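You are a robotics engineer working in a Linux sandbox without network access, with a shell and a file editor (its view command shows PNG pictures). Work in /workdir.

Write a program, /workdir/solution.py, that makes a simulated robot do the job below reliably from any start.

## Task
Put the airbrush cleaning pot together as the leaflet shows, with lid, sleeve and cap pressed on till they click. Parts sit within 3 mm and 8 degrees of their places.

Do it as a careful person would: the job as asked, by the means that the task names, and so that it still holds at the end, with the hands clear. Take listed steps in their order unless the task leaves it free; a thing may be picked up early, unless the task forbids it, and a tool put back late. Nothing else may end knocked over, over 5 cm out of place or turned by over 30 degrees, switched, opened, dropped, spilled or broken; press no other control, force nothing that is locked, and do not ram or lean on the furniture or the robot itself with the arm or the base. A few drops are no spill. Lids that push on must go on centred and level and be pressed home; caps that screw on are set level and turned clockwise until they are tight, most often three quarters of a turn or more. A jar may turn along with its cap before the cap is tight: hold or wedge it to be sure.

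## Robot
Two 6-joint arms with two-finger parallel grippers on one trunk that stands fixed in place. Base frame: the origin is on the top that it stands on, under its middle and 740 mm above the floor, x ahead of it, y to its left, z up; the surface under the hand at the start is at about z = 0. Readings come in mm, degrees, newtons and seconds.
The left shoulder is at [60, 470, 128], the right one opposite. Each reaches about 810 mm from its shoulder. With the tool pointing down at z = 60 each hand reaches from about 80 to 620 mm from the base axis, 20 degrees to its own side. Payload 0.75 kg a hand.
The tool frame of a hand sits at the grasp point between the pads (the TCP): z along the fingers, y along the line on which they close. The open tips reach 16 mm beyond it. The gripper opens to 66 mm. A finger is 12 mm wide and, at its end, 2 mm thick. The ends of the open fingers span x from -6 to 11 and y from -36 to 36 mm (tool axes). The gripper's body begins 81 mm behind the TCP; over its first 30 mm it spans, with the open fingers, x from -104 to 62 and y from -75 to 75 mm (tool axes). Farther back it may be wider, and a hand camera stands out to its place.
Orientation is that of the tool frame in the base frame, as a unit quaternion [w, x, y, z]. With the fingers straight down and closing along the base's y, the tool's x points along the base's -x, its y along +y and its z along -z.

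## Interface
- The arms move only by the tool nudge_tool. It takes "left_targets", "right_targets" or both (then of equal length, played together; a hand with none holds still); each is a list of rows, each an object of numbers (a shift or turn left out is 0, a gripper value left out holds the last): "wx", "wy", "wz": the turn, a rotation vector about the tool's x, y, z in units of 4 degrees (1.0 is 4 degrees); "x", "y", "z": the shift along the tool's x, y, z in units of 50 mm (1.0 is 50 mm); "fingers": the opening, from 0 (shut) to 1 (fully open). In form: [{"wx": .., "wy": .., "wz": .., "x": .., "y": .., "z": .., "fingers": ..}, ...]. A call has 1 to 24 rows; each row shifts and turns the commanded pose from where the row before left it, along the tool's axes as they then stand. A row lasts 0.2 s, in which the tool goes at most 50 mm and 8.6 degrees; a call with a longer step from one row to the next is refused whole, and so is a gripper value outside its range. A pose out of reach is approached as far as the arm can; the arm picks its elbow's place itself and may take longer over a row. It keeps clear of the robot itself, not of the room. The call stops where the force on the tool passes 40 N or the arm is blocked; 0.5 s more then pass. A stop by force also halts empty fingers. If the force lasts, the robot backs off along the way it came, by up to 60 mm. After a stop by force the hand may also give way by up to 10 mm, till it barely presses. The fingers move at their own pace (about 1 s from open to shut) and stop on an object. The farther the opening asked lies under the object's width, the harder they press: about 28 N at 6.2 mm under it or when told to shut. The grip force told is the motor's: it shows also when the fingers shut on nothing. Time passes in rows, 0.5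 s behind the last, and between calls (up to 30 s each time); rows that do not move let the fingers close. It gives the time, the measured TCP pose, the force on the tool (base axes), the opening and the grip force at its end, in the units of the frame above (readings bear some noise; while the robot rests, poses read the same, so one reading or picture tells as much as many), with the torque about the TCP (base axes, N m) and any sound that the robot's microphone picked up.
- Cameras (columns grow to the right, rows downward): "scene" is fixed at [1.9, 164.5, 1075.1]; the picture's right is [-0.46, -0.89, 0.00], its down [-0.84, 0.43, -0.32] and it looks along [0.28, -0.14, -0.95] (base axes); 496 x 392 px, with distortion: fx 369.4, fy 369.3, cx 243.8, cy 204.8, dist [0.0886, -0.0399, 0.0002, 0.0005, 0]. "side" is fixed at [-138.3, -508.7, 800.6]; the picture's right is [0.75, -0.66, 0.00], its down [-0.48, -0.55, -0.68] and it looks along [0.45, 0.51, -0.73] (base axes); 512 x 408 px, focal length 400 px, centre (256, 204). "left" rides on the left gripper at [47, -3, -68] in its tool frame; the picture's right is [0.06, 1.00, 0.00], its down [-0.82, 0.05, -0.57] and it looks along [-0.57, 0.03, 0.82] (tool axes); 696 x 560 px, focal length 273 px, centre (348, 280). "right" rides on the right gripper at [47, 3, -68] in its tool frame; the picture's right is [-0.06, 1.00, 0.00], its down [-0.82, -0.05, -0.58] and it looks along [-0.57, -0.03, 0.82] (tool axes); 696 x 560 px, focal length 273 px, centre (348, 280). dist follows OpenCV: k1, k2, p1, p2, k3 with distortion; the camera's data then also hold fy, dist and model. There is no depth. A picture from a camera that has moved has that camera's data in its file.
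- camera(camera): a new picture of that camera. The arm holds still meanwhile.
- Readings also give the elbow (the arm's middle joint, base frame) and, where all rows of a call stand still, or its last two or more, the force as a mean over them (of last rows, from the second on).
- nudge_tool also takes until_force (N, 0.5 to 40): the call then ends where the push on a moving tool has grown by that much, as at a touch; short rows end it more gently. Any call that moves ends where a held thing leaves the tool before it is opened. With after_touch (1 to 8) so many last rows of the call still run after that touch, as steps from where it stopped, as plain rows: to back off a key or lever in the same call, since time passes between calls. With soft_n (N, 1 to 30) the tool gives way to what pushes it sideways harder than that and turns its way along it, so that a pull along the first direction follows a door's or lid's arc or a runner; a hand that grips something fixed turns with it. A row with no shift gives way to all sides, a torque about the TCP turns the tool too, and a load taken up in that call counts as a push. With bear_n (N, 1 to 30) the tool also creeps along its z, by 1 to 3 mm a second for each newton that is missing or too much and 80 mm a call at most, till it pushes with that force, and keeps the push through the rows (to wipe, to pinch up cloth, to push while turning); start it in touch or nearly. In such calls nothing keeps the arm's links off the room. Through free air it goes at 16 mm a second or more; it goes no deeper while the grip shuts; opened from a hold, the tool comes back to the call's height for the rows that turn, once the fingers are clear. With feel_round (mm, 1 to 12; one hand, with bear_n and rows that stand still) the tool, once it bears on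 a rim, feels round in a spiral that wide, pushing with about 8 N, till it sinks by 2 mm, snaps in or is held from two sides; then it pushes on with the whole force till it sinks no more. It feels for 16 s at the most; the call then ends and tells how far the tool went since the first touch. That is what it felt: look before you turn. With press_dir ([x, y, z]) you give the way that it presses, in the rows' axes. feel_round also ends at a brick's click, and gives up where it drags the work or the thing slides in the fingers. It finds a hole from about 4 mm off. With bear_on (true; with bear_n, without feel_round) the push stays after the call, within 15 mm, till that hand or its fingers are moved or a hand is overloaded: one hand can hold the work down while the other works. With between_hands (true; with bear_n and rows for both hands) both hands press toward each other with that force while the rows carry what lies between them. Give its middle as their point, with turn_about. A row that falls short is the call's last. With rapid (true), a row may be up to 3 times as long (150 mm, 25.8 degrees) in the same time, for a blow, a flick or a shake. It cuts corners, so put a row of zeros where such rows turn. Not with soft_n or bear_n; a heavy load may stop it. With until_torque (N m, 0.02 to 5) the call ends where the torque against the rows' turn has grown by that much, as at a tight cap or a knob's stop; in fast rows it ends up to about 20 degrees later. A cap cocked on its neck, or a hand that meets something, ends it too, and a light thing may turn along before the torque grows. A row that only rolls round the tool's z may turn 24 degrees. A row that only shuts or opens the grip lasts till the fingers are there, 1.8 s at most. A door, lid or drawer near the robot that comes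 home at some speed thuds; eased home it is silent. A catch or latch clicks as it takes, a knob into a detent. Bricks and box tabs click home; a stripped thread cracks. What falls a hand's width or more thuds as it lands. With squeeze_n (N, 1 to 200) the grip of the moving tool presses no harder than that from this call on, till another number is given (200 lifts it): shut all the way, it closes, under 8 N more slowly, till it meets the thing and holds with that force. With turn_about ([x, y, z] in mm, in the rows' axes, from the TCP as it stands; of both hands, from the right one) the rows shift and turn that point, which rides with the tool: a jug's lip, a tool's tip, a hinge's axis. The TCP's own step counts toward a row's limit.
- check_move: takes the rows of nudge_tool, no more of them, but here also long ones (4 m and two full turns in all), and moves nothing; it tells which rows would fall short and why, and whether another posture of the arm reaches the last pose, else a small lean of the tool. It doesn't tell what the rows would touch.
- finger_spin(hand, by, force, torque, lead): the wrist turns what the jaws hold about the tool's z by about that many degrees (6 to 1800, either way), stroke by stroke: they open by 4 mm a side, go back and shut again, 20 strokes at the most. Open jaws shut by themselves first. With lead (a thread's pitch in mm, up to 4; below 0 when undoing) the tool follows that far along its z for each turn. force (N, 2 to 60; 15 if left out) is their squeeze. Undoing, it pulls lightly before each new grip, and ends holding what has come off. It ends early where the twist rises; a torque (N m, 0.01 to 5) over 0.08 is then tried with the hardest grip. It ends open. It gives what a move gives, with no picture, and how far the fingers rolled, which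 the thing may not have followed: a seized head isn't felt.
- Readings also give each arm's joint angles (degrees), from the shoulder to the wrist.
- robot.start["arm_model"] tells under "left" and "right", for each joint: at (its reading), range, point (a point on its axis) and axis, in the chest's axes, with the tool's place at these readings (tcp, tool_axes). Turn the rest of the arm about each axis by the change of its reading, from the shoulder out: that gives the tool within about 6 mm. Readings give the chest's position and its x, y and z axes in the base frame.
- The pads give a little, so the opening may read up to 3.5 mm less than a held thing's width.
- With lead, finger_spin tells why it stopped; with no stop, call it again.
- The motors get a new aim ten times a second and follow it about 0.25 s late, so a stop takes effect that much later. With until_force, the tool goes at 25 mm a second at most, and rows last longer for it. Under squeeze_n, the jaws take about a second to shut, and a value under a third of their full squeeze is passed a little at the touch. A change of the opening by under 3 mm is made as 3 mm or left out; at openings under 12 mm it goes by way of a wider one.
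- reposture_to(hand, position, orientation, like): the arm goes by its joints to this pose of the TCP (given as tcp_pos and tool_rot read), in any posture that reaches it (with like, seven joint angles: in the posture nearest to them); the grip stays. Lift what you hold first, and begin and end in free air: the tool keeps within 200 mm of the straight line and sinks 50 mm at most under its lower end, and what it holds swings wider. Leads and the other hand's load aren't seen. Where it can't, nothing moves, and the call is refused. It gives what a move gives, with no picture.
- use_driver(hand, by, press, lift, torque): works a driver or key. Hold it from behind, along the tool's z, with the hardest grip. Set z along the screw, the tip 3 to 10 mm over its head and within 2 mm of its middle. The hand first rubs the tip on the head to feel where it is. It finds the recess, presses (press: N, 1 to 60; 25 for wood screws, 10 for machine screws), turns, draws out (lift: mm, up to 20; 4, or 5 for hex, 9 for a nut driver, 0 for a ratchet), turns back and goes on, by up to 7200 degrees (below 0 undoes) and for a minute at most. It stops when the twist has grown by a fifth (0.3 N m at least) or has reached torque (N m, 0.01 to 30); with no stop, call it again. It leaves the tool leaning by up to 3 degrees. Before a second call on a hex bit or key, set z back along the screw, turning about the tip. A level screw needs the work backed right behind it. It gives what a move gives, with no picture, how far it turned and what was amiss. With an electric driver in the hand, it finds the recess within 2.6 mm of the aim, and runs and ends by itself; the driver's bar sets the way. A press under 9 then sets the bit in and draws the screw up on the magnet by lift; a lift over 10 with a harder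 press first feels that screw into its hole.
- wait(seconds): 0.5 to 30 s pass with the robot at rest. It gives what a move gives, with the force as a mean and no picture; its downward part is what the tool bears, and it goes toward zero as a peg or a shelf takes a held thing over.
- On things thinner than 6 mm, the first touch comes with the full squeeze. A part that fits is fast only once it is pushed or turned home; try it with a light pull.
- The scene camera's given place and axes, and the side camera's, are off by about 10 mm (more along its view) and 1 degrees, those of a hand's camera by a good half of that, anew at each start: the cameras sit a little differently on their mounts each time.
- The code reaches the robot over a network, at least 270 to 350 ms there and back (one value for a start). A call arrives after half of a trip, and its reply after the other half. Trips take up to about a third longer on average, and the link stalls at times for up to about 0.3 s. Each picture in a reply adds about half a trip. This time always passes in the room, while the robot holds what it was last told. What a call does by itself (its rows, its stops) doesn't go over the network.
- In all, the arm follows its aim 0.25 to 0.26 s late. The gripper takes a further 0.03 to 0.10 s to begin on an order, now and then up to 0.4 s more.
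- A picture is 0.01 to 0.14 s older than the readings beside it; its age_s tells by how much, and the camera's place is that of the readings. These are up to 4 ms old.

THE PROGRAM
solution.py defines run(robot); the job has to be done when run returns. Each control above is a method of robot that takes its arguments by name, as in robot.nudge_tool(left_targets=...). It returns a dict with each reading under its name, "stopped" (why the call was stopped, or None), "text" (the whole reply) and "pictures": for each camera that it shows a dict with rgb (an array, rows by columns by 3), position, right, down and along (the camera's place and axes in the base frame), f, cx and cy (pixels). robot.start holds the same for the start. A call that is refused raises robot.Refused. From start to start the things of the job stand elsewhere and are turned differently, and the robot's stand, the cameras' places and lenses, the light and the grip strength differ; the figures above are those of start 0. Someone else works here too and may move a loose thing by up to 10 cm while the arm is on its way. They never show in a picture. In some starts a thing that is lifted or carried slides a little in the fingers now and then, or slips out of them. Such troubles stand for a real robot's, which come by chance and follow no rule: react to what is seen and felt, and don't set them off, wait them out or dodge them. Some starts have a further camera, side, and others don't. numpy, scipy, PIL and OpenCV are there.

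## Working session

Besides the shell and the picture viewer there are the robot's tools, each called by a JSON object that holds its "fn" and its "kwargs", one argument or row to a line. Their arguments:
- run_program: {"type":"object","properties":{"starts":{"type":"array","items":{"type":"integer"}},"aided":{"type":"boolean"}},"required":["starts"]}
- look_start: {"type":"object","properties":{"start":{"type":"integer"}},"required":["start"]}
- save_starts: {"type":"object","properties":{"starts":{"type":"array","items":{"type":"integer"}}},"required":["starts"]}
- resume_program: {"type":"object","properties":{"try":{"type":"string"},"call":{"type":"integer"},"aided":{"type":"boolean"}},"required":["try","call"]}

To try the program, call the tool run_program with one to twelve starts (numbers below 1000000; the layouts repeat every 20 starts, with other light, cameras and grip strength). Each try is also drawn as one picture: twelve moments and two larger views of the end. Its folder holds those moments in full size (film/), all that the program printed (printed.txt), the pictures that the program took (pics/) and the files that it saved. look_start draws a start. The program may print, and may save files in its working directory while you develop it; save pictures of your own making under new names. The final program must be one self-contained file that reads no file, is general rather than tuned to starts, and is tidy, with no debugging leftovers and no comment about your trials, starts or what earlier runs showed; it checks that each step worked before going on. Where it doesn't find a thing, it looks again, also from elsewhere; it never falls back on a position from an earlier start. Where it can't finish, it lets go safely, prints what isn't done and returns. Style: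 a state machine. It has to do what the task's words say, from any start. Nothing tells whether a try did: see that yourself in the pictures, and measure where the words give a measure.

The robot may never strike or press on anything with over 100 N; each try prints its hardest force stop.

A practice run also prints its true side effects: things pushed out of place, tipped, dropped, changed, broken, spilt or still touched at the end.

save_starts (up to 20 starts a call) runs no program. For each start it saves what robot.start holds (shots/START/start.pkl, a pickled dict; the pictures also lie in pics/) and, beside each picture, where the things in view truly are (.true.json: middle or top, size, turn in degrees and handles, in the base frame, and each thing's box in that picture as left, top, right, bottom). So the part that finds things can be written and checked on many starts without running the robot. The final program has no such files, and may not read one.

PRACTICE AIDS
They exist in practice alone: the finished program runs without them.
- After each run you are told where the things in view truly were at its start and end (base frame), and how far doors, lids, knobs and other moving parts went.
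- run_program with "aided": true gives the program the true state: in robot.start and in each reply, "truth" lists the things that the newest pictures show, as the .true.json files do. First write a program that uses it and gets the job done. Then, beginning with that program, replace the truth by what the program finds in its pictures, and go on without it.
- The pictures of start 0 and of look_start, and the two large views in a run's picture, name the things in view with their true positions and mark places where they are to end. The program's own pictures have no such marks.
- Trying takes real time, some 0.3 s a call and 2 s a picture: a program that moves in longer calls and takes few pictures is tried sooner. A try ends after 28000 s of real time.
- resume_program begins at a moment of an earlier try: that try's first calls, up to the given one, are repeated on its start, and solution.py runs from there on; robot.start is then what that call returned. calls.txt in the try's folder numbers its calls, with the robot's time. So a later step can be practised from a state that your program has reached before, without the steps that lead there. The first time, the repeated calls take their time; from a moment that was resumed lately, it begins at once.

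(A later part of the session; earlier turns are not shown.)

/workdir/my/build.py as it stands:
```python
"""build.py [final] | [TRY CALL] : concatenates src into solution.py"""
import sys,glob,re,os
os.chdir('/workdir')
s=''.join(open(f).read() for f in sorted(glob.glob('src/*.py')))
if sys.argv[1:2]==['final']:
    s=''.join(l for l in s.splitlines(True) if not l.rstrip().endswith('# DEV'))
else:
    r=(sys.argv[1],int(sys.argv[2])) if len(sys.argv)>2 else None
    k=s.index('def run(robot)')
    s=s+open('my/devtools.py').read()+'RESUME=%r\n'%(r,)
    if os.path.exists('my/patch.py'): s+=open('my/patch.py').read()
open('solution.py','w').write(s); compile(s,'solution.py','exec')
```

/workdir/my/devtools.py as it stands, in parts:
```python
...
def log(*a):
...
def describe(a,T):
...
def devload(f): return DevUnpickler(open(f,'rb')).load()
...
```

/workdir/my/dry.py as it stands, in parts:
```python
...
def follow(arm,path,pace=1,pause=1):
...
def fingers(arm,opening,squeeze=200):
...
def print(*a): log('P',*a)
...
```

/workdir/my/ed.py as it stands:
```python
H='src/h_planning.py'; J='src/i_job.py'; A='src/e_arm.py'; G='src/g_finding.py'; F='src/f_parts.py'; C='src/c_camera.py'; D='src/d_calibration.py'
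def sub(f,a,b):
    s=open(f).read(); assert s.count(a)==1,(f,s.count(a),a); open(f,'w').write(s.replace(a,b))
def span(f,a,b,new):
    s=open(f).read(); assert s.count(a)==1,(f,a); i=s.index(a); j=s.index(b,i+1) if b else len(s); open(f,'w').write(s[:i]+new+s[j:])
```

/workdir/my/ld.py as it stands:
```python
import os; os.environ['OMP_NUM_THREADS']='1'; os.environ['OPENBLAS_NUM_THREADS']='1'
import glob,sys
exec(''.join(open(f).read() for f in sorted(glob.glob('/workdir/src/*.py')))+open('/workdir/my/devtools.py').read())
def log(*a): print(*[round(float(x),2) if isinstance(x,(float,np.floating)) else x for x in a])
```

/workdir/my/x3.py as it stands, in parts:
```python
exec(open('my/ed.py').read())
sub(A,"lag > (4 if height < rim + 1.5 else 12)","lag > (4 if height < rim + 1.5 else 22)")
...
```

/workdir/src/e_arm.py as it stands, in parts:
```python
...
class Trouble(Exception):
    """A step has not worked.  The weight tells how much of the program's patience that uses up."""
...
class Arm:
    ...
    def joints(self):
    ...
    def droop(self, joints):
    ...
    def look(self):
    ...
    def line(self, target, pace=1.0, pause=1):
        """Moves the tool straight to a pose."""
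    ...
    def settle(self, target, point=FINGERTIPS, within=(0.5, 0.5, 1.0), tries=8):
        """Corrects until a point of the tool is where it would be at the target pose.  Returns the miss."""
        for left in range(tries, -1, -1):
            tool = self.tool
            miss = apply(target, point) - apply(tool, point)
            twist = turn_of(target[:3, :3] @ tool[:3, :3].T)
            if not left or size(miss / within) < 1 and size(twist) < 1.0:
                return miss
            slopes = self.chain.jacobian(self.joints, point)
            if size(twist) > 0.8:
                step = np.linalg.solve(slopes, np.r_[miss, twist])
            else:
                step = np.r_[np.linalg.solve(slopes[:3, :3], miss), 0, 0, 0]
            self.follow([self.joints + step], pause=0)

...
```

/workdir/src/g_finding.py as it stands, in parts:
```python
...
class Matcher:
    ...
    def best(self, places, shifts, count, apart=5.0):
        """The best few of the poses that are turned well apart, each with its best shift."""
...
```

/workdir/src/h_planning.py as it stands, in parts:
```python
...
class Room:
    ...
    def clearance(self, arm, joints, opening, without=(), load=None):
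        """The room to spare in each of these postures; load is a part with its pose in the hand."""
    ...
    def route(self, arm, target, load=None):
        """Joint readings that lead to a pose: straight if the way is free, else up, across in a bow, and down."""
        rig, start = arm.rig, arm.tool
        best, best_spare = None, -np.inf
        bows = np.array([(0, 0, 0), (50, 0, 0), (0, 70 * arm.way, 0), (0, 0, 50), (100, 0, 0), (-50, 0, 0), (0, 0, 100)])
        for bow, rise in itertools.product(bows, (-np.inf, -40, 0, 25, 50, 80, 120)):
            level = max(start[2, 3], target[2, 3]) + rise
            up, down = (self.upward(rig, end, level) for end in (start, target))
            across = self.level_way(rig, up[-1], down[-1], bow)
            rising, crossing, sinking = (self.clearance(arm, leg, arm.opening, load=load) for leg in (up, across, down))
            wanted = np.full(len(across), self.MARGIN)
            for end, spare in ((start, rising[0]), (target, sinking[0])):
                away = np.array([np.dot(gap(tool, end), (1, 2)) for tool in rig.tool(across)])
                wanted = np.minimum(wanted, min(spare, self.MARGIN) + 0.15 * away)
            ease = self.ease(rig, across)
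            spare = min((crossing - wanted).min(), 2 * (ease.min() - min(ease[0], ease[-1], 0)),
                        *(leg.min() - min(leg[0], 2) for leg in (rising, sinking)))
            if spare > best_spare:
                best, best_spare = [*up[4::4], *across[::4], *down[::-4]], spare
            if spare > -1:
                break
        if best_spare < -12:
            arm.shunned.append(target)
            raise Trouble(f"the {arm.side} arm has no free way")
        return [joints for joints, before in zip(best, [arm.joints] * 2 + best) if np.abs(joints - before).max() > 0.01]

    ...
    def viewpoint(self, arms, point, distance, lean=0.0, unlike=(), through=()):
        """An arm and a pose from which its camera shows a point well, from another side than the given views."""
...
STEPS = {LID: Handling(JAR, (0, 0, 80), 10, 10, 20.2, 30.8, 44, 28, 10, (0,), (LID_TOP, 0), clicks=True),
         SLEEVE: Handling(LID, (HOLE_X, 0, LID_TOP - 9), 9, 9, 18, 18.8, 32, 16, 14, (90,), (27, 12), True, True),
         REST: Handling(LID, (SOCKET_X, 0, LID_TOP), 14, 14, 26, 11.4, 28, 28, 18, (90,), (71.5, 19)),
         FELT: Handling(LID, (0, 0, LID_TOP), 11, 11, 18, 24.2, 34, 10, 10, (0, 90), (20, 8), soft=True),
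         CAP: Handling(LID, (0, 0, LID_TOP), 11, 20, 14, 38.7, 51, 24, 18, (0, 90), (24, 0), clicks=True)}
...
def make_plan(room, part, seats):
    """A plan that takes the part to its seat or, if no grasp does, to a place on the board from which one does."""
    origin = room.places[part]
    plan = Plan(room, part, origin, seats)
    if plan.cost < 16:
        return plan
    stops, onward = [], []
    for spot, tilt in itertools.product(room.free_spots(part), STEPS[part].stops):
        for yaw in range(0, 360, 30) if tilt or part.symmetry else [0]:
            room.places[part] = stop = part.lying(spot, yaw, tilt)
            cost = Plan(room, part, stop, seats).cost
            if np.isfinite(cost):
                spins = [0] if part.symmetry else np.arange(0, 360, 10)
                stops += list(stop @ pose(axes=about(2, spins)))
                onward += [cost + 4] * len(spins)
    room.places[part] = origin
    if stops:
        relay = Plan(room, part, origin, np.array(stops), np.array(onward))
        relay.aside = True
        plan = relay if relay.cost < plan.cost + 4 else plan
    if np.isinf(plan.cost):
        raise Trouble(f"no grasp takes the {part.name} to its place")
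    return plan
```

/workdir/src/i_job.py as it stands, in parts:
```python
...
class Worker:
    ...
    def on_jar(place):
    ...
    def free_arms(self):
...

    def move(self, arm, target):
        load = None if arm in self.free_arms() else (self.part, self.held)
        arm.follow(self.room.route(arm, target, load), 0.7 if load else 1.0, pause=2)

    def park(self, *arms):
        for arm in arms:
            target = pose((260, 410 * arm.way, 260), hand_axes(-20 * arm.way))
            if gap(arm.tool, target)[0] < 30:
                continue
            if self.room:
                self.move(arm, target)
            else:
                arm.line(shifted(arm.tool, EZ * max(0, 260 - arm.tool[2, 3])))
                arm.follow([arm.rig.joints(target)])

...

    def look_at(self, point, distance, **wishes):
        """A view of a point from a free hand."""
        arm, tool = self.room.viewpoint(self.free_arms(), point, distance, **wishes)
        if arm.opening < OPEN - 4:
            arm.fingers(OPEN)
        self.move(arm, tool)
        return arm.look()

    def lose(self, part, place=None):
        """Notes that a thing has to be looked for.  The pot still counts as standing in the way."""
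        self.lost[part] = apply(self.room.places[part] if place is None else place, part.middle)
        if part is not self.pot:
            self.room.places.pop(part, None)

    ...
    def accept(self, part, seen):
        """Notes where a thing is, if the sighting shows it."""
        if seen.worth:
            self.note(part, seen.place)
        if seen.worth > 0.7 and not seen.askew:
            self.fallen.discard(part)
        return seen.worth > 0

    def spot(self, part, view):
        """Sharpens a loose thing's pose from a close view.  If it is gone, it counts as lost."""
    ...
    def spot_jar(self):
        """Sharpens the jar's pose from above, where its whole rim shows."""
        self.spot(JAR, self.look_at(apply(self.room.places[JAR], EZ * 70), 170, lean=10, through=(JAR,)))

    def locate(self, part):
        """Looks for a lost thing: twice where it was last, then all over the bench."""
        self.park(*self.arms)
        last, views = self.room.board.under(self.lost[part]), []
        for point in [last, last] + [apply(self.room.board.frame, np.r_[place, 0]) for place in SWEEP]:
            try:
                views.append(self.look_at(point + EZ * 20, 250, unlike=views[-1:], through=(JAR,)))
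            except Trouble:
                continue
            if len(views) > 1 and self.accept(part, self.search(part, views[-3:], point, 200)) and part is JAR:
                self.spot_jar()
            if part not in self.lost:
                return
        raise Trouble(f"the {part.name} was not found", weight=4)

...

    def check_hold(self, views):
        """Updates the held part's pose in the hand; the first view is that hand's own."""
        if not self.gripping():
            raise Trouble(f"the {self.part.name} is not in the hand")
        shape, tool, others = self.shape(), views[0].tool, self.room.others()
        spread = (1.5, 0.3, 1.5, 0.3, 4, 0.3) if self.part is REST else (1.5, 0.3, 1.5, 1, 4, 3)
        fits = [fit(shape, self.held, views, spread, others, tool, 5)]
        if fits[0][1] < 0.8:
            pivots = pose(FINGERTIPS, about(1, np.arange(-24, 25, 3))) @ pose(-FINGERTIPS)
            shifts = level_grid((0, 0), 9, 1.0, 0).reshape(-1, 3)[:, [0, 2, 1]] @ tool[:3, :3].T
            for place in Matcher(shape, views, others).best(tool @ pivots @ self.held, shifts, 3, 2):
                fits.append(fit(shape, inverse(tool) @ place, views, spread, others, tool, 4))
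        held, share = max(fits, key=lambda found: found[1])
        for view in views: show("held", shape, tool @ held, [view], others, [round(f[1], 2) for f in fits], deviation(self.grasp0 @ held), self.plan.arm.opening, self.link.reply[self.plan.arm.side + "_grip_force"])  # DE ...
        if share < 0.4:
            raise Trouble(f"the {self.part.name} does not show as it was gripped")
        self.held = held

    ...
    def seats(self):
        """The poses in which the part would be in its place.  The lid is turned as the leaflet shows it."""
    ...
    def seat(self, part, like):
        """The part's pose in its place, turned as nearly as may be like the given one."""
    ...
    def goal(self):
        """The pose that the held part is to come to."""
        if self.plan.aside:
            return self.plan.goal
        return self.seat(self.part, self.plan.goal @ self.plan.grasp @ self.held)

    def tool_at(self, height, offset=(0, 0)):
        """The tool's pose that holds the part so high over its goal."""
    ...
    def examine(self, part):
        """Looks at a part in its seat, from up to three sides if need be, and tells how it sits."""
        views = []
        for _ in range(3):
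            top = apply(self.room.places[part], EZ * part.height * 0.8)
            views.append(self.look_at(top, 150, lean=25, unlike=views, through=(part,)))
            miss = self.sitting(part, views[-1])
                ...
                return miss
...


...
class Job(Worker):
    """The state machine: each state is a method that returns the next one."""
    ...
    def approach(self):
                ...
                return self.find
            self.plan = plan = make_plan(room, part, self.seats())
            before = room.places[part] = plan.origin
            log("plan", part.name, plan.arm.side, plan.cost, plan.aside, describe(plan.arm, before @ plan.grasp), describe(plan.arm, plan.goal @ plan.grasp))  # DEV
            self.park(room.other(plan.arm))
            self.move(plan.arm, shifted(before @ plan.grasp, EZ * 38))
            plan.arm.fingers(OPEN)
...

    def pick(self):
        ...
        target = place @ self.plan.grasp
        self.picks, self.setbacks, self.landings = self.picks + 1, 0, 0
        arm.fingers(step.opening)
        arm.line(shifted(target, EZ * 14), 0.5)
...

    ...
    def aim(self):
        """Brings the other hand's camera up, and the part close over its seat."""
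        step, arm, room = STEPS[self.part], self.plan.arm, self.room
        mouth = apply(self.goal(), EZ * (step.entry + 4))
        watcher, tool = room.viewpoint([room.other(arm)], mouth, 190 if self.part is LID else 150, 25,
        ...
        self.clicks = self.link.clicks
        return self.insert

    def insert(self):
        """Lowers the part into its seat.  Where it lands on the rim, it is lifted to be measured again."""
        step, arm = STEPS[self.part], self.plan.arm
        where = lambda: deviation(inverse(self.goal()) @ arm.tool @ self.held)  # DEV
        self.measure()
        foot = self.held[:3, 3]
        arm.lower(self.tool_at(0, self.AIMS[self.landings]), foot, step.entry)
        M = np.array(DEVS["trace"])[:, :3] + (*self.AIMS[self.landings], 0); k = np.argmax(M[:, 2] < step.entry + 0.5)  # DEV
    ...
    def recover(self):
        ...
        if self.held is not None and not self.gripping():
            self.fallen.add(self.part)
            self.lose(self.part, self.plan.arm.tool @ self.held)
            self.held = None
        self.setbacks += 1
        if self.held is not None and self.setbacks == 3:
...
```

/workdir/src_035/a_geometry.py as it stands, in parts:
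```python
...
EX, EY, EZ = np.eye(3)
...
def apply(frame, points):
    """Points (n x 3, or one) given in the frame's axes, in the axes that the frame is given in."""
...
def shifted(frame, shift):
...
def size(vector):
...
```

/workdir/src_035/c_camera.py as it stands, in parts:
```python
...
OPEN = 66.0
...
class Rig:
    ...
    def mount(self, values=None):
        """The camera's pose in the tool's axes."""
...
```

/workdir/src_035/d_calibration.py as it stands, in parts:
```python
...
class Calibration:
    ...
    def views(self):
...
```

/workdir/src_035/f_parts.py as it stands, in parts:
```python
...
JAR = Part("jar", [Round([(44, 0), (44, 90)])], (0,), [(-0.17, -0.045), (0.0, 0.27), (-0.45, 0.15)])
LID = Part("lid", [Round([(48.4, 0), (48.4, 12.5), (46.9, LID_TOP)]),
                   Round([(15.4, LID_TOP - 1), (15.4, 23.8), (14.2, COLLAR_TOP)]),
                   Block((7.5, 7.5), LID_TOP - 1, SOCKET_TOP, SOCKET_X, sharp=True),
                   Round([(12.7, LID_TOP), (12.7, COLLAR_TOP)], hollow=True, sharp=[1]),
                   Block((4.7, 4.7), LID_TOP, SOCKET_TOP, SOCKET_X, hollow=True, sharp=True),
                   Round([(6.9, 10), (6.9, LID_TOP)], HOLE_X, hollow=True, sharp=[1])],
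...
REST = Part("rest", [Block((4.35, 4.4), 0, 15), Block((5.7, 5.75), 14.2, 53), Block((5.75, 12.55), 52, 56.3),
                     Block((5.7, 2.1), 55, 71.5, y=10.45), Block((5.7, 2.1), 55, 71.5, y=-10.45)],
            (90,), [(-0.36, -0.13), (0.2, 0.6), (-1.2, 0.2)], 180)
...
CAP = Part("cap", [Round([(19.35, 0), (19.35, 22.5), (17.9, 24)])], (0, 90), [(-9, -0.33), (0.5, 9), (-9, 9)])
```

```bash
cd /workdir && sed -n '386,400p' runs/038_start1/calls.txt | cut -c1-420; cat > my/y16.py <<'EOF'
exec(open('my/lv.py').read())
job,_=devload('runs/038_start1/k387.pkl'); arm=job.plan.arm; room=job.room
t=room.places[CAP]@job.plan.grasp; print(t, room.places[LID][:3,3], room.places[REST][:3,3])
for dz in (14,8,4,0): print(dz, room.clearance(arm,arm.rig.joints(shifted(t,EZ*dz))[None],51,(CAP,*room.arms)))
job,_=devload('runs/038_start1/k398.pkl'); arm=job.plan.arm; print(arm.tool, arm.aim+arm.droop(arm.joints)-arm.joints)
EOF
python my/y16.py; ls runs/038_start1/film
```

```text
386 661.8 s nudge_tool
387 662.1 s camera
388 663.7 s nudge_tool
389 665.1 s nudge_tool
390 666.6 s nudge_tool
391 667.7 s nudge_tool
392 668.8 s nudge_tool
393 669.8 s nudge_tool
394 670.9 s nudge_tool
395 672.0 s nudge_tool
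396 673.0 s nudge_tool
397 674.1 s nudge_tool
398 675.2 s nudge_tool
399 677.0 s wait
400 678.3 s nudge_tool
[[ -0.5    0.87   0.   423.95]
 [  0.87   0.5   -0.    73.91]
 [ -0.    -0.    -1.    36.76]
 [  0.     0.     0.     1.  ]] [290.34  43.98  92.07] [291.56  76.04 105.89]
14 [12.68]
8 [6.68]
4 [5.44]
0 [5.45]
[[ -0.5    0.86   0.01 424.92]
 [  0.86   0.5   -0.    72.41]
 [ -0.     0.    -1.    40.72]
 [  0.     0.     0.     1.  ]] [-0.04  0.92  0.13 -0.09 -0.21  0.1 ]
00_0s.png
01_25s.png
02_64s.png
03_103s.png
04_154s.png
05_219s.png
06_272s.png
07_380s.png
08_473s.png
09_587s.png
10_810s.png
11_866s.png
```

```bash
cd /workdir && python - <<'EOF'
exec(open('my/ed.py').read())
sub(A,'''            if not left or size(miss / within) < 1 and size(twist) < 1.0:
''','''            log("     settle", miss, size(twist), self.play, self.force)  # DEV
            if not left or size(miss / within) < 1 and size(twist) < 1.0:
''')
EOF
cat > my/patch.py <<'EOF'
def _carry(self): return None
Job.carry=_carry; _carry.__name__='carry'
def _rec(self): return None
Job.recover=_rec; _rec.__name__='recover'
EOF
python my/build.py 038_start1 387; grep -h "^grip" runs/03[0158]_*/log.txt | awk '{gsub(/\[|\]/," "); printf "%.1f\n", sqrt($2*$2+$3*$3+$4*$4)}' | sort -n | uniq -c | tail -22 | tr '\n' ';'
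```

```text
      5 0.2;     10 0.3;     12 0.4;     16 0.5;     27 0.6;     28 0.7;     21 0.8;     30 0.9;     36 1.0;     29 1.1;     19 1.2;      1 1.5;      1 1.7;      1 2.1;      1 2.5;      1 3.3;      1 4.4;
```

{"fn": "resume_program", "kwargs": {
  "try": "038_start1",
  "call": 387,
  "aided": true
}}

```text
start 1: the program ran to its end; ended at 677 s after 11 calls; force stops 0; side effects: pot cap is still touched; picture: runs/039_start1/film.png
truly, at the start (base frame, mm): glass jar middle [296.0, 39.0, 57.0], turned 96.0 degrees; forked rest middle [314.0, 278.0, 18.0], turned -163.0 degrees; felt filter middle [295.0, -64.0, 22.0], turned -163.0 degrees; pot lid middle [330.0, 167.0, 26.0], turned -90.0 degrees; rubber inlet sleeve middle [284.0, -222.0, 21.0], turned -74.0 degrees; filter cap middle [426.0, 76.0, 24.0], turned -41.0 degrees; work board middle [361.0, 18.0, 12.0], turned -90.0 degrees; cleaning pot leaflet middle [631.0, -25.0, 133.0], turned -92.0 degrees
truly, at the end (base frame, mm): glass jar middle [294.0, 44.0, 57.0], turned 96.0 degrees; forked rest middle [295.0, 76.0, 142.0], turned -93.0 degrees; felt filter middle [293.0, 44.0, 116.0], turned -158.0 degrees; pot lid middle [294.0, 44.0, 106.0], turned -92.0 degrees; rubber inlet sleeve middle [293.0, 12.0, 111.0], turned -136.0 degrees; filter cap middle [425.0, 75.0, 60.0], turned -44.0 degrees; work board middle [361.0, 18.0, 12.0], turned -90.0 degrees; cleaning pot leaflet middle [631.0, -25.0, 133.0], turned -92.0 degrees
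```

```bash
cd /workdir && cat runs/039_start1/log.txt | cut -c1-200
```

```text
== pick cap call 387 t 0
     settle [-0.56 -0.03  4.12] 0.32 [-0.19  0.34  0.42  0.07 -0.21 -0.21] [ 3.3 -2.5  4.6]
     settle [0.58 0.02 5.11] 0.58 [-0.17 -0.92  0.42  0.14 -0.21 -0.21] [ 7.8 -8.6 -1.2]
     settle [ 1.12 -1.19  4.8 ] 0.51 [ 0.17 -0.92 -0.11 -0.    0.14 -0.12] [ 14.3 -15.2  -0.6]
     settle [ 0.92 -0.7   2.44] 0.17 [ 0.13 -0.92 -0.42  0.14  0.18  0.01] [ 0.   0.7 -6.1]
     settle [ 0.25 -0.63 -4.11] 0.44 [ 0.13  0.92 -0.3   0.11 -0.21  0.21] [-10.1   9.4   0. ]
     settle [ 0.49 -1.08 -0.83] 0.22 [-0.03  0.92 -0.42  0.07 -0.07  0.21] [-8.4  8.5  1.1]
     settle [-0.31  0.33  0.87] 0.18 [-0.14  0.71 -0.2   0.07 -0.13  0.09] [-12.4  13.5  -1.2]
grip [-0.31  0.33  0.87] 37.2 22.8 [-5.4  7.1  1.1]
   0 held cap [np.float64(0.86)] [ 0.82 -0.05  0.34 -0.06 -0.41 -0.  ] 37.0 21.6
== carry cap call 398 t 675.9
```

```bash
cd /workdir && rm my/patch.py && python - <<'EOF'
exec(open('my/ed.py').read())
sub(A,"tries=8","tries=14")
span(J,'''    def look_at(self''','''    def lose(self''','''    def watch(self, point, distance, **wishes):
        """Brings a free hand's camera to bear on a point, and returns that arm."""
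        for _ in range(5):
            arm, tool = self.room.viewpoint(self.free_arms(), point, distance, **wishes)
            if arm.opening < OPEN - 4:
                arm.fingers(OPEN)
            if path := self.room.route(arm, tool):
                log("watch", describe(arm, tool), size((tool @ arm.rig.mount())[:3, 3] - point))  # DEV
                arm.follow(path, pause=2)
                return arm
        raise Trouble("no camera can be brought there")

''')
span(J,'''    def move(self''','''    def park(self''','''    def move(self, arm, target):
        load = None if arm in self.free_arms() else (self.part, self.held)
        path = self.room.route(arm, target, load)
        if not path:
            raise Trouble(f"the {arm.side} arm has no free way")
        arm.follow(path, 0.7 if load else 1.0, pause=2)

''')
sub(H,'''            raise Trouble(f"the {arm.side} arm has no free way")
''','''            return None
''')
sub(H,'''        """Joint readings that lead to a pose: straight if the way is free, else up, across in a bow, and down."""''',
'''        """Joint readings that lead to a pose: straight, or else up, across in a bow, and down; None if no way is free."""''')
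sub(J,"self.spot(JAR, self.look_at(apply(self.room.places[JAR], EZ * 70), 170, lean=10, through=(JAR,)))","self.spot(JAR, self.watch(apply(self.room.places[JAR], EZ * 70), 170, lean=10, through=(JAR,)).look())")
sub(J,"views.append(self.look_at(point + EZ * 20, 250, unlike=views[-1:], through=(JAR,)))","views.append(self.watch(point + EZ * 20, 250, unlike=views[-1:], through=(JAR,)).look())")
sub(J,"views.append(self.look_at(top, 150, lean=25, unlike=views, through=(part,)))","views.append(self.watch(top, 150, lean=25, unlike=views, through=(part,)).look())")
span(J,'''        step, arm, room = STEPS[self.part], self.plan.arm, self.room
        mouth''','''        return self.insert

    def insert''','''        step, arm = STEPS[self.part], self.plan.arm
        mouth = apply(self.goal(), EZ * (step.entry + 4))
        self.watch(mouth, 190 if self.part is LID else 150, lean=25, unlike=[arm], through=(LID, JAR))
        arm.line(self.tool_at(step.clear + 10), 0.3, pause=2)
''')
sub(J,'''        self.fallen.discard(part)
        if part is LID and self.on_jar(place):''','''        self.fallen.discard(part)
        self.clicks = self.link.clicks
        if part is LID and self.on_jar(place):''')
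sub(J,'''        self.picks, self.setbacks, self.landings = self.picks + 1, 0, 0
''','''        self.picks, self.setbacks, self.landings, self.clicks = self.picks + 1, 0, 0, self.link.clicks
''')
sub(J,'''        self.fallen.discard(part)
        self.clicks = self.link.clicks
''','''        self.fallen.discard(part)
''')
sub(J,'''        return self.seat(self.part, self.plan.goal @ self.plan.grasp @ self.held)
''','''        return self.seat(self.part, self.plan.goal if self.part is LID else self.plan.goal @ self.plan.grasp @ self.held)
''')
sub(J,'''            self.fallen.add(self.part)
            self.lose(self.part, self.plan.arm.tool @ self.held)
            self.held = None
''','''            self.note_slip()
''')
sub(J,'''    def check_hold(self, views):''','''    def note_slip(self):
        """The part has left the hand.  Over its seat it may have fallen into that, elsewhere it has to be looked for."""
        place, goal = self.plan.arm.tool @ self.held, self.goal()
        self.held, self.placed = None, not self.plan.aside and size((place - goal)[:2, 3]) < 12
        if self.placed:
            self.room.places[self.part] = goal
        else:
            self.fallen.add(self.part)
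            self.lose(self.part, place)

    def check_hold(self, views):''')
sub(J,'''            self.plan = plan = make_plan(room, part, self.seats())
''','''            self.plan = plan = make_plan(room, part, self.seats())
            if np.isinf(plan.cost):
                self.lose(part)
                raise Trouble(f"no grasp takes the {part.name} to its place", weight=3)
''')
sub(H,'''    if np.isinf(plan.cost):
        raise Trouble(f"no grasp takes the {part.name} to its place")
    return plan''','''    return plan''')
EOF
grep -n "route(\|look_at" src/*.py my/dry.py; sed -n '/def route/,/def ease/p' src/h_planning.py | tail -8
```

```text
src/h_planning.py:100:    def route(self, arm, target, load=None):
src/i_job.py:45:        path = self.room.route(arm, target, load)
src/i_job.py:84:            if path := self.room.route(arm, tool):
my/dry.py:30:def route(room,arm,target,load=None):
my/dry.py:31:    try: return _route(room,arm,target,load)
                break
        if best_spare < -12:
            arm.shunned.append(target)
            return None
        return [joints for joints, before in zip(best, [arm.joints] * 2 + best) if np.abs(joints - before).max() > 0.01]

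    @staticmethod
    def ease(rig, joints):
```

```bash
cd /workdir && python - <<'EOF'
exec(open('my/ed.py').read())
sub(H,'''        return [joints for joints, before in zip(best, [arm.joints] * 2 + best) if np.abs(joints - before).max() > 0.01]
''','''        moving = [joints for joints, before in zip(best, [arm.joints] * 2 + best) if np.abs(joints - before).max() > 0.01]
        return moving or best[-1:]
''')
EOF
python my/build.py
```

```text
(no output)
```

{"fn": "run_program", "kwargs": {
  "starts": [44,47,52,53,54,55,56,57,58,59,60,61],
  "aided": true
}}

```text
start 44: the program ran to its end; ended at 784 s after 494 calls; force stops 0; side effects: none; picture: runs/040_start44/film.png
truly, at the start (base frame, mm): glass jar middle [250.0, -8.0, 57.0], turned -129.0 degrees; forked rest middle [200.0, 289.0, 18.0], turned -164.0 degrees; felt filter middle [303.0, -166.0, 22.0], turned 126.0 degrees; pot lid middle [214.0, 155.0, 26.0], turned 15.0 degrees; rubber inlet sleeve middle [175.0, -136.0, 21.0], turned 155.0 degrees; filter cap middle [348.0, -108.0, 24.0], turned 179.0 degrees; work board middle [251.0, 29.0, 12.0], turned -89.0 degrees; cleaning pot leaflet middle [529.0, -22.0, 133.0], turned -90.0 degrees
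truly, at the end (base frame, mm): glass jar middle [251.0, -8.0, 57.0], turned -127.0 degrees; forked rest middle [251.0, 24.0, 142.0], turned -89.0 degrees; felt filter middle [251.0, -8.0, 116.0], turned 167.0 degrees; pot lid middle [251.0, -8.0, 106.0], turned -89.0 degrees; rubber inlet sleeve middle [252.0, -39.0, 111.0], turned -158.0 degrees; filter cap middle [251.0, -8.0, 118.0], turned -147.0 degrees
the lid is in its place
the sleeve is in its place
the rest is in its place
the felt is in its place
the cap is in its place
the pot is put together

start 47: the program ran to its end; ended at 801 s after 538 calls; force stops 0; side effects: none; picture: runs/040_start47/film.png
truly, at the start (base frame, mm): glass jar middle [191.0, -48.0, 57.0], turned 97.0 degrees; forked rest middle [177.0, 288.0, 18.0], turned -162.0 degrees; felt filter middle [344.0, -75.0, 22.0], turned 126.0 degrees; pot lid middle [291.0, 184.0, 26.0], turned -39.0 degrees; rubber inlet sleeve middle [183.0, -206.0, 21.0], turned -111.0 degrees; filter cap middle [326.0, 14.0, 24.0], turned 18.0 degrees; display stand box middle [322.0, 674.0, 8.0], turned -92.0 degrees
truly, at the end (base frame, mm): glass jar middle [187.0, -37.0, 57.0], turned 97.0 degrees; forked rest middle [185.0, -5.0, 142.0], turned -86.0 degrees; felt filter middle [187.0, -38.0, 116.0], turned 135.0 degrees; pot lid middle [187.0, -37.0, 106.0], turned -86.0 degrees; rubber inlet sleeve middle [189.0, -68.0, 111.0], turned -134.0 degrees; filter cap middle [187.0, -37.0, 118.0], turned -9.0 degrees; display stand box middle [322.0, 674.0, 8.0], turned -92.0 degrees
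the lid is in its place
the sleeve is in its place
the rest is in its place
the felt is in its place
the cap is in its place
the pot is put together

start 52: the program ran to its end; ended at 750 s after 474 calls; force stops 0; side effects: none; picture: runs/040_start52/film.png
truly, at the start (base frame, mm): glass jar middle [278.0, -67.0, 57.0], turned 165.0 degrees; forked rest middle [211.0, 256.0, 18.0], turned -164.0 degrees; felt filter middle [281.0, -223.0, 22.0], turned 34.0 degrees; pot lid middle [288.0, 115.0, 26.0], turned 90.0 degrees; rubber inlet sleeve middle [178.0, 125.0, 21.0], turned 100.0 degrees; filter cap middle [369.0, -92.0, 24.0], turned -72.0 degrees; work board middle [261.0, -4.0, 12.0], turned -89.0 degrees; cleaning pot leaflet middle [532.0, -36.0, 133.0], turned -90.0 degrees
truly, at the end (base frame, mm): glass jar middle [245.0, -20.0, 57.0], turned 168.0 degrees; forked rest middle [242.0, 12.0, 142.0], turned -86.0 degrees; felt filter middle [245.0, -19.0, 116.0], turned 81.0 degrees; pot lid middle [245.0, -20.0, 106.0], turned -85.0 degrees; rubber inlet sleeve middle [247.0, -51.0, 111.0], turned -2.0 degrees; filter cap middle [245.0, -20.0, 118.0], turned -106.0 degrees
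the lid is in its place
the sleeve is in its place
the rest is in its place
the felt is in its place
the cap is in its place
the pot is put together

start 53: the program ran to its end; ended at 774 s after 518 calls; force stops 0; side effects: none; picture: runs/040_start53/film.png
truly, at the start (base frame, mm): glass jar middle [218.0, -96.0, 57.0], turned 143.0 degrees; forked rest middle [205.0, 224.0, 18.0], turned -163.0 degrees; felt filter middle [312.0, -185.0, 22.0], turned 48.0 degrees; pot lid middle [185.0, 84.0, 26.0], turned -156.0 degrees; rubber inlet sleeve middle [339.0, -268.0, 21.0], turned -142.0 degrees; filter cap middle [340.0, -66.0, 24.0], turned 81.0 degrees; display stand box middle [322.0, 674.0, 8.0], turned -92.0 degrees; work board middle [258.0, -35.0, 12.0], turned -88.0 degrees; cleaning pot leaflet middle [528.0, -12.0, 133.0], turned -90.0 degrees
truly, at the end (base frame, mm): glass jar middle [217.0, -95.0, 57.0], turned 144.0 degrees; forked rest middle [216.0, -63.0, 142.0], turned -88.0 degrees; felt filter middle [216.0, -94.0, 116.0], turned 117.0 degrees; pot lid middle [217.0, -95.0, 106.0], turned -88.0 degrees; rubber inlet sleeve middle [218.0, -126.0, 111.0], turned -157.0 degrees; filter cap middle [217.0, -95.0, 118.0], turned 122.0 degrees; display stand box middle [322.0, 674.0, 8.0], turned -92.0 degrees
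insert: the lid does not go into its place
the lid is in its place
the sleeve is in its place
the rest is in its place
the felt is in its place
the cap is in its place
the pot is put together

start 54: the program ran to its end; ended at 735 s after 467 calls; force stops 1, the hardest at 40 N; side effects: none; picture: runs/040_start54/film.png
truly, at the start (base frame, mm): glass jar middle [317.0, -104.0, 57.0], turned 39.0 degrees; forked rest middle [253.0, 216.0, 18.0], turned -165.0 degrees; felt filter middle [328.0, 16.0, 22.0], turned 32.0 degrees; pot lid middle [268.0, 105.0, 26.0], turned -90.0 degrees; rubber inlet sleeve middle [221.0, -115.0, 21.0], turned -29.0 degrees; filter cap middle [391.0, -218.0, 24.0], turned -91.0 degrees; work board middle [298.0, -45.0, 12.0], turned -90.0 degrees; cleaning pot leaflet middle [563.0, 60.0, 133.0], turned -89.0 degrees
truly, at the end (base frame, mm): glass jar middle [297.0, -164.0, 57.0], turned 47.0 degrees; forked rest middle [294.0, -132.0, 142.0], turned -84.0 degrees; felt filter middle [296.0, -164.0, 116.0], turned 57.0 degrees; pot lid middle [297.0, -164.0, 106.0], turned -84.0 degrees; rubber inlet sleeve middle [300.0, -196.0, 111.0], turned -154.0 degrees; filter cap middle [297.0, -164.0, 118.0], turned 60.0 degrees; work board middle [298.0, -45.0, 12.0], turned -90.0 degrees
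the lid is in its place
the sleeve is in its place
the rest is in its place
the felt is in its place
the cap is in its place
the pot is put together

start 55: the program ran to its end; ended at 704 s after 454 calls; force stops 0; side effects: none; picture: runs/040_start55/film.png
truly, at the start (base frame, mm): glass jar middle [395.0, -96.0, 57.0], turned -102.0 degrees; forked rest middle [252.0, 236.0, 18.0], turned -166.0 degrees; felt filter middle [260.0, -39.0, 22.0], turned -89.0 degrees; pot lid middle [310.0, 118.0, 26.0], turned 77.0 degrees; rubber inlet sleeve middle [224.0, -29.0, 21.0], turned -69.0 degrees; filter cap middle [312.0, -224.0, 24.0], turned 164.0 degrees; work board middle [298.0, -25.0, 12.0], turned -90.0 degrees; cleaning pot leaflet middle [570.0, -104.0, 133.0], turned -92.0 degrees
truly, at the end (base frame, mm): glass jar middle [395.0, -95.0, 57.0], turned -101.0 degrees; forked rest middle [394.0, -63.0, 142.0], turned -90.0 degrees; felt filter middle [394.0, -95.0, 116.0], turned -74.0 degrees; pot lid middle [395.0, -95.0, 106.0], turned -89.0 degrees; rubber inlet sleeve middle [396.0, -126.0, 111.0], turned -155.0 degrees; filter cap middle [395.0, -95.0, 118.0], turned -173.0 degrees
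the lid is in its place
the sleeve is in its place
the rest is in its place
the felt is in its place
the cap is in its place
the pot is put together

start 56: the program ran to its end; ended at 755 s after 494 calls; force stops 0; side effects: none; picture: runs/040_start56/film.png
truly, at the start (base frame, mm): glass jar middle [340.0, -9.0, 57.0], turned 4.0 degrees; forked rest middle [221.0, 280.0, 18.0], turned -166.0 degrees; felt filter middle [201.0, -89.0, 22.0], turned -142.0 degrees; pot lid middle [309.0, 171.0, 26.0], turned -101.0 degrees; rubber inlet sleeve middle [211.0, -261.0, 21.0], turned 177.0 degrees; filter cap middle [304.0, -184.0, 24.0], turned -171.0 degrees; work board middle [265.0, 19.0, 12.0], turned -90.0 degrees; cleaning pot leaflet middle [531.0, -15.0, 133.0], turned -91.0 degrees
truly, at the end (base frame, mm): glass jar middle [342.0, -7.0, 57.0], turned 5.0 degrees; forked rest middle [342.0, 25.0, 142.0], turned -91.0 degrees; felt filter middle [342.0, -6.0, 116.0], turned -134.0 degrees; pot lid middle [342.0, -7.0, 106.0], turned -90.0 degrees; rubber inlet sleeve middle [343.0, -38.0, 111.0], turned -157.0 degrees; filter cap middle [342.0, -7.0, 118.0], turned -144.0 degrees
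the lid is in its place
the sleeve is in its place
the rest is in its place
the felt is in its place
the cap is in its place
the pot is put together

start 57: the program ran to its end; ended at 672 s after 459 calls; force stops 0; side effects: none; picture: runs/040_start57/film.png
truly, at the start (base frame, mm): glass jar middle [443.0, -53.0, 57.0], turned 20.0 degrees; forked rest middle [292.0, 282.0, 18.0], turned -166.0 degrees; felt filter middle [424.0, -164.0, 22.0], turned 28.0 degrees; pot lid middle [351.0, 178.0, 26.0], turned -26.0 degrees; rubber inlet sleeve middle [368.0, -252.0, 21.0], turned 129.0 degrees; filter cap middle [338.0, -80.0, 24.0], turned -80.0 degrees; work board middle [339.0, 22.0, 12.0], turned -90.0 degrees; cleaning pot leaflet middle [620.0, 10.0, 133.0], turned -89.0 degrees
truly, at the end (base frame, mm): glass jar middle [446.0, -49.0, 57.0], turned 24.0 degrees; forked rest middle [442.0, -18.0, 142.0], turned -84.0 degrees; felt filter middle [447.0, -49.0, 116.0], turned 68.0 degrees; pot lid middle [446.0, -49.0, 106.0], turned -83.0 degrees; rubber inlet sleeve middle [450.0, -81.0, 111.0], turned -172.0 degrees; filter cap middle [446.0, -49.0, 118.0], turned -72.0 degrees
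the lid is in its place
the sleeve is in its place
the rest is in its place
the felt is in its place
the cap is in its place
the pot is put together

start 58: the program ran to its end; ended at 646 s after 429 calls; force stops 0; side effects: none; picture: runs/040_start58/film.png
truly, at the start (base frame, mm): glass jar middle [433.0, -36.0, 57.0], turned 158.0 degrees; forked rest middle [315.0, 276.0, 18.0], turned -169.0 degrees; felt filter middle [409.0, -185.0, 22.0], turned -171.0 degrees; pot lid middle [356.0, 131.0, 26.0], turned -16.0 degrees; rubber inlet sleeve middle [272.0, -113.0, 26.0], turned -93.0 degrees; filter cap middle [322.0, -129.0, 24.0], turned 78.0 degrees; work board middle [348.0, 13.0, 12.0], turned -93.0 degrees; cleaning pot leaflet middle [627.0, -12.0, 133.0], turned -90.0 degrees
truly, at the end (base frame, mm): glass jar middle [343.0, -5.0, 57.0], turned 162.0 degrees; forked rest middle [342.0, 27.0, 142.0], turned -91.0 degrees; felt filter middle [343.0, -4.0, 116.0], turned -164.0 degrees; pot lid middle [343.0, -5.0, 106.0], turned -89.0 degrees; rubber inlet sleeve middle [344.0, -37.0, 111.0], turned -85.0 degrees; filter cap middle [343.0, -5.0, 118.0], turned 90.0 degrees; display stand box middle [422.0, 674.0, 8.0], turned -92.0 degrees
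the lid is in its place
the sleeve is in its place
the rest is in its place
the felt is in its place
the cap is in its place
the pot is put together

start 59: the program ran to its end; ended at 711 s after 440 calls; force stops 0; side effects: none; picture: runs/040_start59/film.png
truly, at the start (base frame, mm): glass jar middle [335.0, -190.0, 57.0], turned 130.0 degrees; forked rest middle [199.0, 252.0, 18.0], turned -166.0 degrees; felt filter middle [330.0, 9.0, 22.0], turned 152.0 degrees; pot lid middle [291.0, 130.0, 26.0], turned 41.0 degrees; rubber inlet sleeve middle [169.0, -317.0, 21.0], turned 151.0 degrees; filter cap middle [228.0, -25.0, 24.0], turned 40.0 degrees; display stand box middle [322.0, 674.0, 8.0], turned -92.0 degrees
truly, at the end (base frame, mm): glass jar middle [338.0, -189.0, 57.0], turned 129.0 degrees; forked rest middle [338.0, -157.0, 142.0], turned -91.0 degrees; felt filter middle [338.0, -188.0, 116.0], turned 150.0 degrees; pot lid middle [338.0, -189.0, 106.0], turned -90.0 degrees; rubber inlet sleeve middle [338.0, -220.0, 111.0], turned -150.0 degrees; filter cap middle [338.0, -189.0, 118.0], turned 50.0 degrees; display stand box middle [322.0, 674.0, 8.0], turned -92.0 degrees
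pick: the right arm was stopped: stopped in row 7 (right hand): the held thing left the tool; the commanded pose is now the measured one
the lid is in its place
the sleeve is in its place
the rest is in its place
the felt is in its place
the cap is in its place
the pot is put together

start 60: the program ran to its end; ended at 749 s after 476 calls; force stops 0; side effects: none; picture: runs/040_start60/film.png
truly, at the start (base frame, mm): glass jar middle [288.0, -20.0, 57.0], turned 87.0 degrees; forked rest middle [217.0, 244.0, 18.0], turned -170.0 degrees; felt filter middle [325.0, -105.0, 22.0], turned -39.0 degrees; pot lid middle [184.0, 134.0, 26.0], turned -130.0 degrees; rubber inlet sleeve middle [186.0, -306.0, 21.0], turned 143.0 degrees; filter cap middle [193.0, 11.0, 24.0], turned 47.0 degrees; display stand box middle [322.0, 674.0, 8.0], turned -92.0 degrees; work board middle [238.0, -20.0, 12.0], turned -95.0 degrees
truly, at the end (base frame, mm): glass jar middle [289.0, -21.0, 57.0], turned 87.0 degrees; forked rest middle [292.0, 11.0, 142.0], turned -94.0 degrees; felt filter middle [290.0, -21.0, 116.0], turned -45.0 degrees; pot lid middle [289.0, -21.0, 106.0], turned -95.0 degrees; rubber inlet sleeve middle [287.0, -52.0, 111.0], turned -146.0 degrees; filter cap middle [289.0, -21.0, 118.0], turned 90.0 degrees; display stand box middle [322.0, 674.0, 8.0], turned -92.0 degrees
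the lid is in its place
the sleeve is in its place
the rest is in its place
the felt is in its place
the cap is in its place
the pot is put together

start 61: the program ran to its end; ended at 843 s after 621 calls; force stops 0; side effects: none; picture: runs/040_start61/film.png
truly, at the start (base frame, mm): glass jar middle [296.0, 39.0, 57.0], turned 96.0 degrees; forked rest middle [314.0, 278.0, 18.0], turned -163.0 degrees; felt filter middle [295.0, -64.0, 22.0], turned -163.0 degrees; pot lid middle [330.0, 167.0, 26.0], turned -90.0 degrees; rubber inlet sleeve middle [284.0, -222.0, 21.0], turned -74.0 degrees; filter cap middle [426.0, 76.0, 24.0], turned -41.0 degrees; work board middle [361.0, 18.0, 12.0], turned -90.0 degrees; cleaning pot leaflet middle [631.0, -25.0, 133.0], turned -92.0 degrees
truly, at the end (base frame, mm): glass jar middle [297.0, 39.0, 57.0], turned 94.0 degrees; forked rest middle [298.0, 71.0, 142.0], turned -92.0 degrees; felt filter middle [298.0, 40.0, 116.0], turned -155.0 degrees; pot lid middle [297.0, 39.0, 106.0], turned -92.0 degrees; rubber inlet sleeve middle [296.0, 7.0, 111.0], turned -168.0 degrees; filter cap middle [297.0, 39.0, 118.0], turned -104.0 degrees
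the lid is in its place
the sleeve is in its place
the rest is in its place
the felt is in its place
the cap is in its place
the pot is put together
```

```bash
cd /workdir; rm -rf src_035; cp -r src src_040; python my/sm.py 040 | uniq | cut -c1-170; for p in lid sleeve rest felt cap; do echo $p; python my/y10.py $p 040 | cut -c1-260; done; grep -B8 -A8 "stopped in" runs/040_start54/log.txt | cut -c1-200
```

```text
040_start44 OK  ins f2  | pick s2  | press  | check  
040_start47 OK  ins r4  | pick  | press  | check  
040_start52 OK  ins c2  | pick  | press  | check  
040_start53 OK  ins l4  | pick l2  | press  | check  
      TROUBLE Trouble('the lid does not go into its place')
040_start54 OK  ins s2  | pick  | press  | check  
      call 348 {'squeeze_n': 200} stopped in row 1 (right hand): the force on the tool passed its limit at 40 N (the readings are from after the stop); the commanded pose
040_start55 OK  ins  | pick  | press  | check  
040_start56 OK  ins r3 f2  | pick  | press  | check  
040_start57 OK  ins  | pick  | press  | check  
040_start58 OK  ins l2  | pick  | press  | check  
040_start59 OK  ins  | pick l2  | press  | check  
      call 47 {} stopped in row 7 (right hand): the held thing left the tool; the commanded pose is now the measured one []
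      TROUBLE Trouble('the right arm was stopped: stopped in row 7 (right hand): the held thing left the tool; the commanded pose is now the measured one')
040_start60 OK  ins  | pick  | press  | check  
040_start61 OK  ins r4 c2  | pick  | press  | check  
lid
040_44  | 2.4 => z1.3 t0.1
040_47  | 9.4 ^ ^ p6.8 l2.9 => z1.3 t0.2
040_52  | 0.8 => z0.6 t0.1
040_53  | 8.9 ^ ^ p8.7 | 9.4 ^ ^ p9.0 | 8.6 ^ ^ p8.7 | 0.9 => z1.0 t0.3
040_54  | 1.9 => z1.1 t0.3
040_55  | 1.5 => z1.5 t0.2
040_56  | 1.2 => z1.2 t0.4
040_57  | 9.9 ^ p3.9 l1.4 => z0.7 t0.2
040_58  | 8.0 ^ p9.4 | 1.7 => z1.4 t0.6
040_59  | 1.7 => z1.6 t0.3
040_60  | 2.3 => z0.7 t0.3
040_61  | 1.3 => z1.3 t0.4
sleeve
040_44  | 8.5 ^ p6.3 l4.9 ^ ^ p2.2 l1.5 => z1.6 t0.5
040_47  | 0.8 => z1.5 t0.6
040_52  | 1.2 => z1.6 t0.1
040_53  | 1.7 => z1.8 t1.3
040_54  | 9.2 | 1.7 => z1.0 t0.6
040_55  | 8.1 ^ ^ p4.4 l2.8 => z1.7 t0.5
040_56  | 8.2 ^ ^ ^ p1.7 l1.4 => z1.3 t0.1
040_57  | 1.2 => z2.1 t0.9
040_58  | 1.5 => z1.6 t0.8
040_59  | 7.7 ^ p2.4 l1.6 => z1.6 t0.7
040_60  | 0.9 => z1.5 t0.4
040_61  | 8.3 ^ p6.1 l4.5 ^ ^ p2.3 l1.9 => z1.9 t0.5
rest
040_44  | 13.7 ^ ^ p7.8 l1.6 => z1.1 t1.8
040_47  | 14.0 ^ ^ ^ ^ p13.5 | 14.1 | 13.8 ^ ^ ^ ^ p14.6 | 13.0 ^ ^ p9.5 l7.8 ^ ^ p4.6 l4.2 ^ ^ p1.9 l2.8 => z1.4 t2.4
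040_52  | 0.4 => z1.1 t1.5
040_53  | -0.1 => z1.2 t1.1
040_54  | 14.0 ^ ^ ^ p0.9 l0.9 => z0.5 t0.1
040_55  | 13.4 ^ ^ p2.2 l1.9 => z0.4 t0.3
040_56  | 14.2 | 14.4 | 13.8 ^ p8.3 l5.1 ^ ^ p1.2 l1.0 => z0.9 t0.6
040_57  | 13.8 ^ p10.7 l9.6 ^ p5.5 l1.5 => z0.3 t0.2
040_58  | 13.5 ^ ^ p4.6 l0.4 => z1.3 t1.9
040_59  | 2.2 => z0.7 t0.3
040_60  | 3.7 ^ ^ ^ ^ p3.7 => z0.5 t0.7
040_61  | 14.6 | 14.6 | 14.2 | 13.7 ^ ^ ^ ^ p2.6 l2.1 => z1.4 t1.4
felt
040_44  | 10.8 ^ ^ p9.7 | 0.2 => z-0.1 t0.4
040_47  | 1.3 => z-0.1 t0.3
040_52  | 9.6 ^ ^ p7.5 l3.0 ^ ^ p1.9 => z0.3 t0.3
040_53  | 0.4 => z0.9 t0.5
040_54  | 2.2 => z-0.1 t0.5
040_55  | 1.8 => z-0.2 t0.3
040_56  | 9.9 ^ ^ p8.5 | 10.5 ^ p5.5 l0.7 => z0.5 t0.5
040_57  | 0.9 => z0.8 t0.5
040_58  | 0.5 => z0.7 t0.1
040_59  | 9.5 ^ ^ p5.2 l2.5 => z1.7 t0.5
040_60  | 0.5 => z0.3 t1.0
040_61  | 7.1 ^ ^ p4.3 l0.7 => z1.0 t0.4
cap
040_44  | 4.7 ^ ^ p1.5 l1.3 => z1.1 t0.6
040_47  | 10.2 ^ ^ ^ p7.0 l4.8 ^ ^ ^ p2.9 l1.3 => z2.4 t1.1
040_52  | 11.5 | 8.8 ^ p5.2 l1.9 => z1.7 t0.5
040_53  | 0.5 => z0.3 t1.0
040_54  | 1.2 => z1.3 t1.1
040_55  | 4.7 ^ ^ p2.0 l1.2 => z1.3 t1.1
040_56  | 3.1 ^ ^ p2.0 => z1.7 t0.2
040_57  | 8.1 ^ p6.5 l1.7 => z1.7 t0.6
040_58  | 1.4 => z1.7 t0.5
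040_59  | 0.9 => z1.2 t0.2
040_60  | 1.3 => z1.6 t0.4
040_61  | 11.4 | 9.2 ^ ^ p5.4 l4.5 ^ p2.6 l1.1 => z1.6 t0.8
watch lean 50 bend 80 q4   22 q5  34 q6  -31 | 237.62
== insert felt call 314 t 516.9
   43 lid lid [np.float64(0.93)] [ 0.11  0.11  0.    0.11  0.32 -0.02]
   44 side lid 0.91 [ 0.41  0.03 -0.07  0.11 -0.12  0.  ]
   45 held felt [np.float64(0.98)] [-0.32 -0.03  0.31 -0.6   0.99  1.11] 16.4 8.1
   46 held felt [np.float64(0.98)] [-0.32 -0.03  0.31 -0.6   0.99  1.11] 16.4 8.1
peck (0, 0) 29 [ 0.27  0.38 11.57] [ 0.75  0.82 11.28] [ 1.15  0.87 10.38] end [-0.4   0.47  2.19 -0.07  0.07 -0.03] [0.7 0.  5.3]
== release felt call 346 t 551.0
      call 348 {'squeeze_n': 200} stopped in row 1 (right hand): the force on the tool passed its limit at 40 N (the readings are from after the stop); the commanded pose is now the measured one []
== check felt call 352 t 564.6
watch lean 20 bend 96 q4    9 q5  64 q6  -33 | 161.33
   47 lid lid [np.float64(0.97)] [ 3.37 -0.37 -0.07  0.02 -0.38  5.75]
   48 sits felt [np.float64(1.0), np.float64(1.0), np.float64(0.43)] [-0.    0.25 -0.07 -0.5   0.04 -0.  ]
   TRUTH lid [0.0, 0.0, 49.0] y-84.0 t0; sleeve [3.0, -32.0, 54.0] y-154.0 t0; rest [-3.0, 32.0, 85.0] y-84.0 t0; filter [-1.0, 0.0, 59.0] y57.0 t0; jar [ 297. -164.   57.]
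== tick_off felt call 355 t 568.4
== find felt call 355 t 568.4
== approach cap call 355 t 568.4
```

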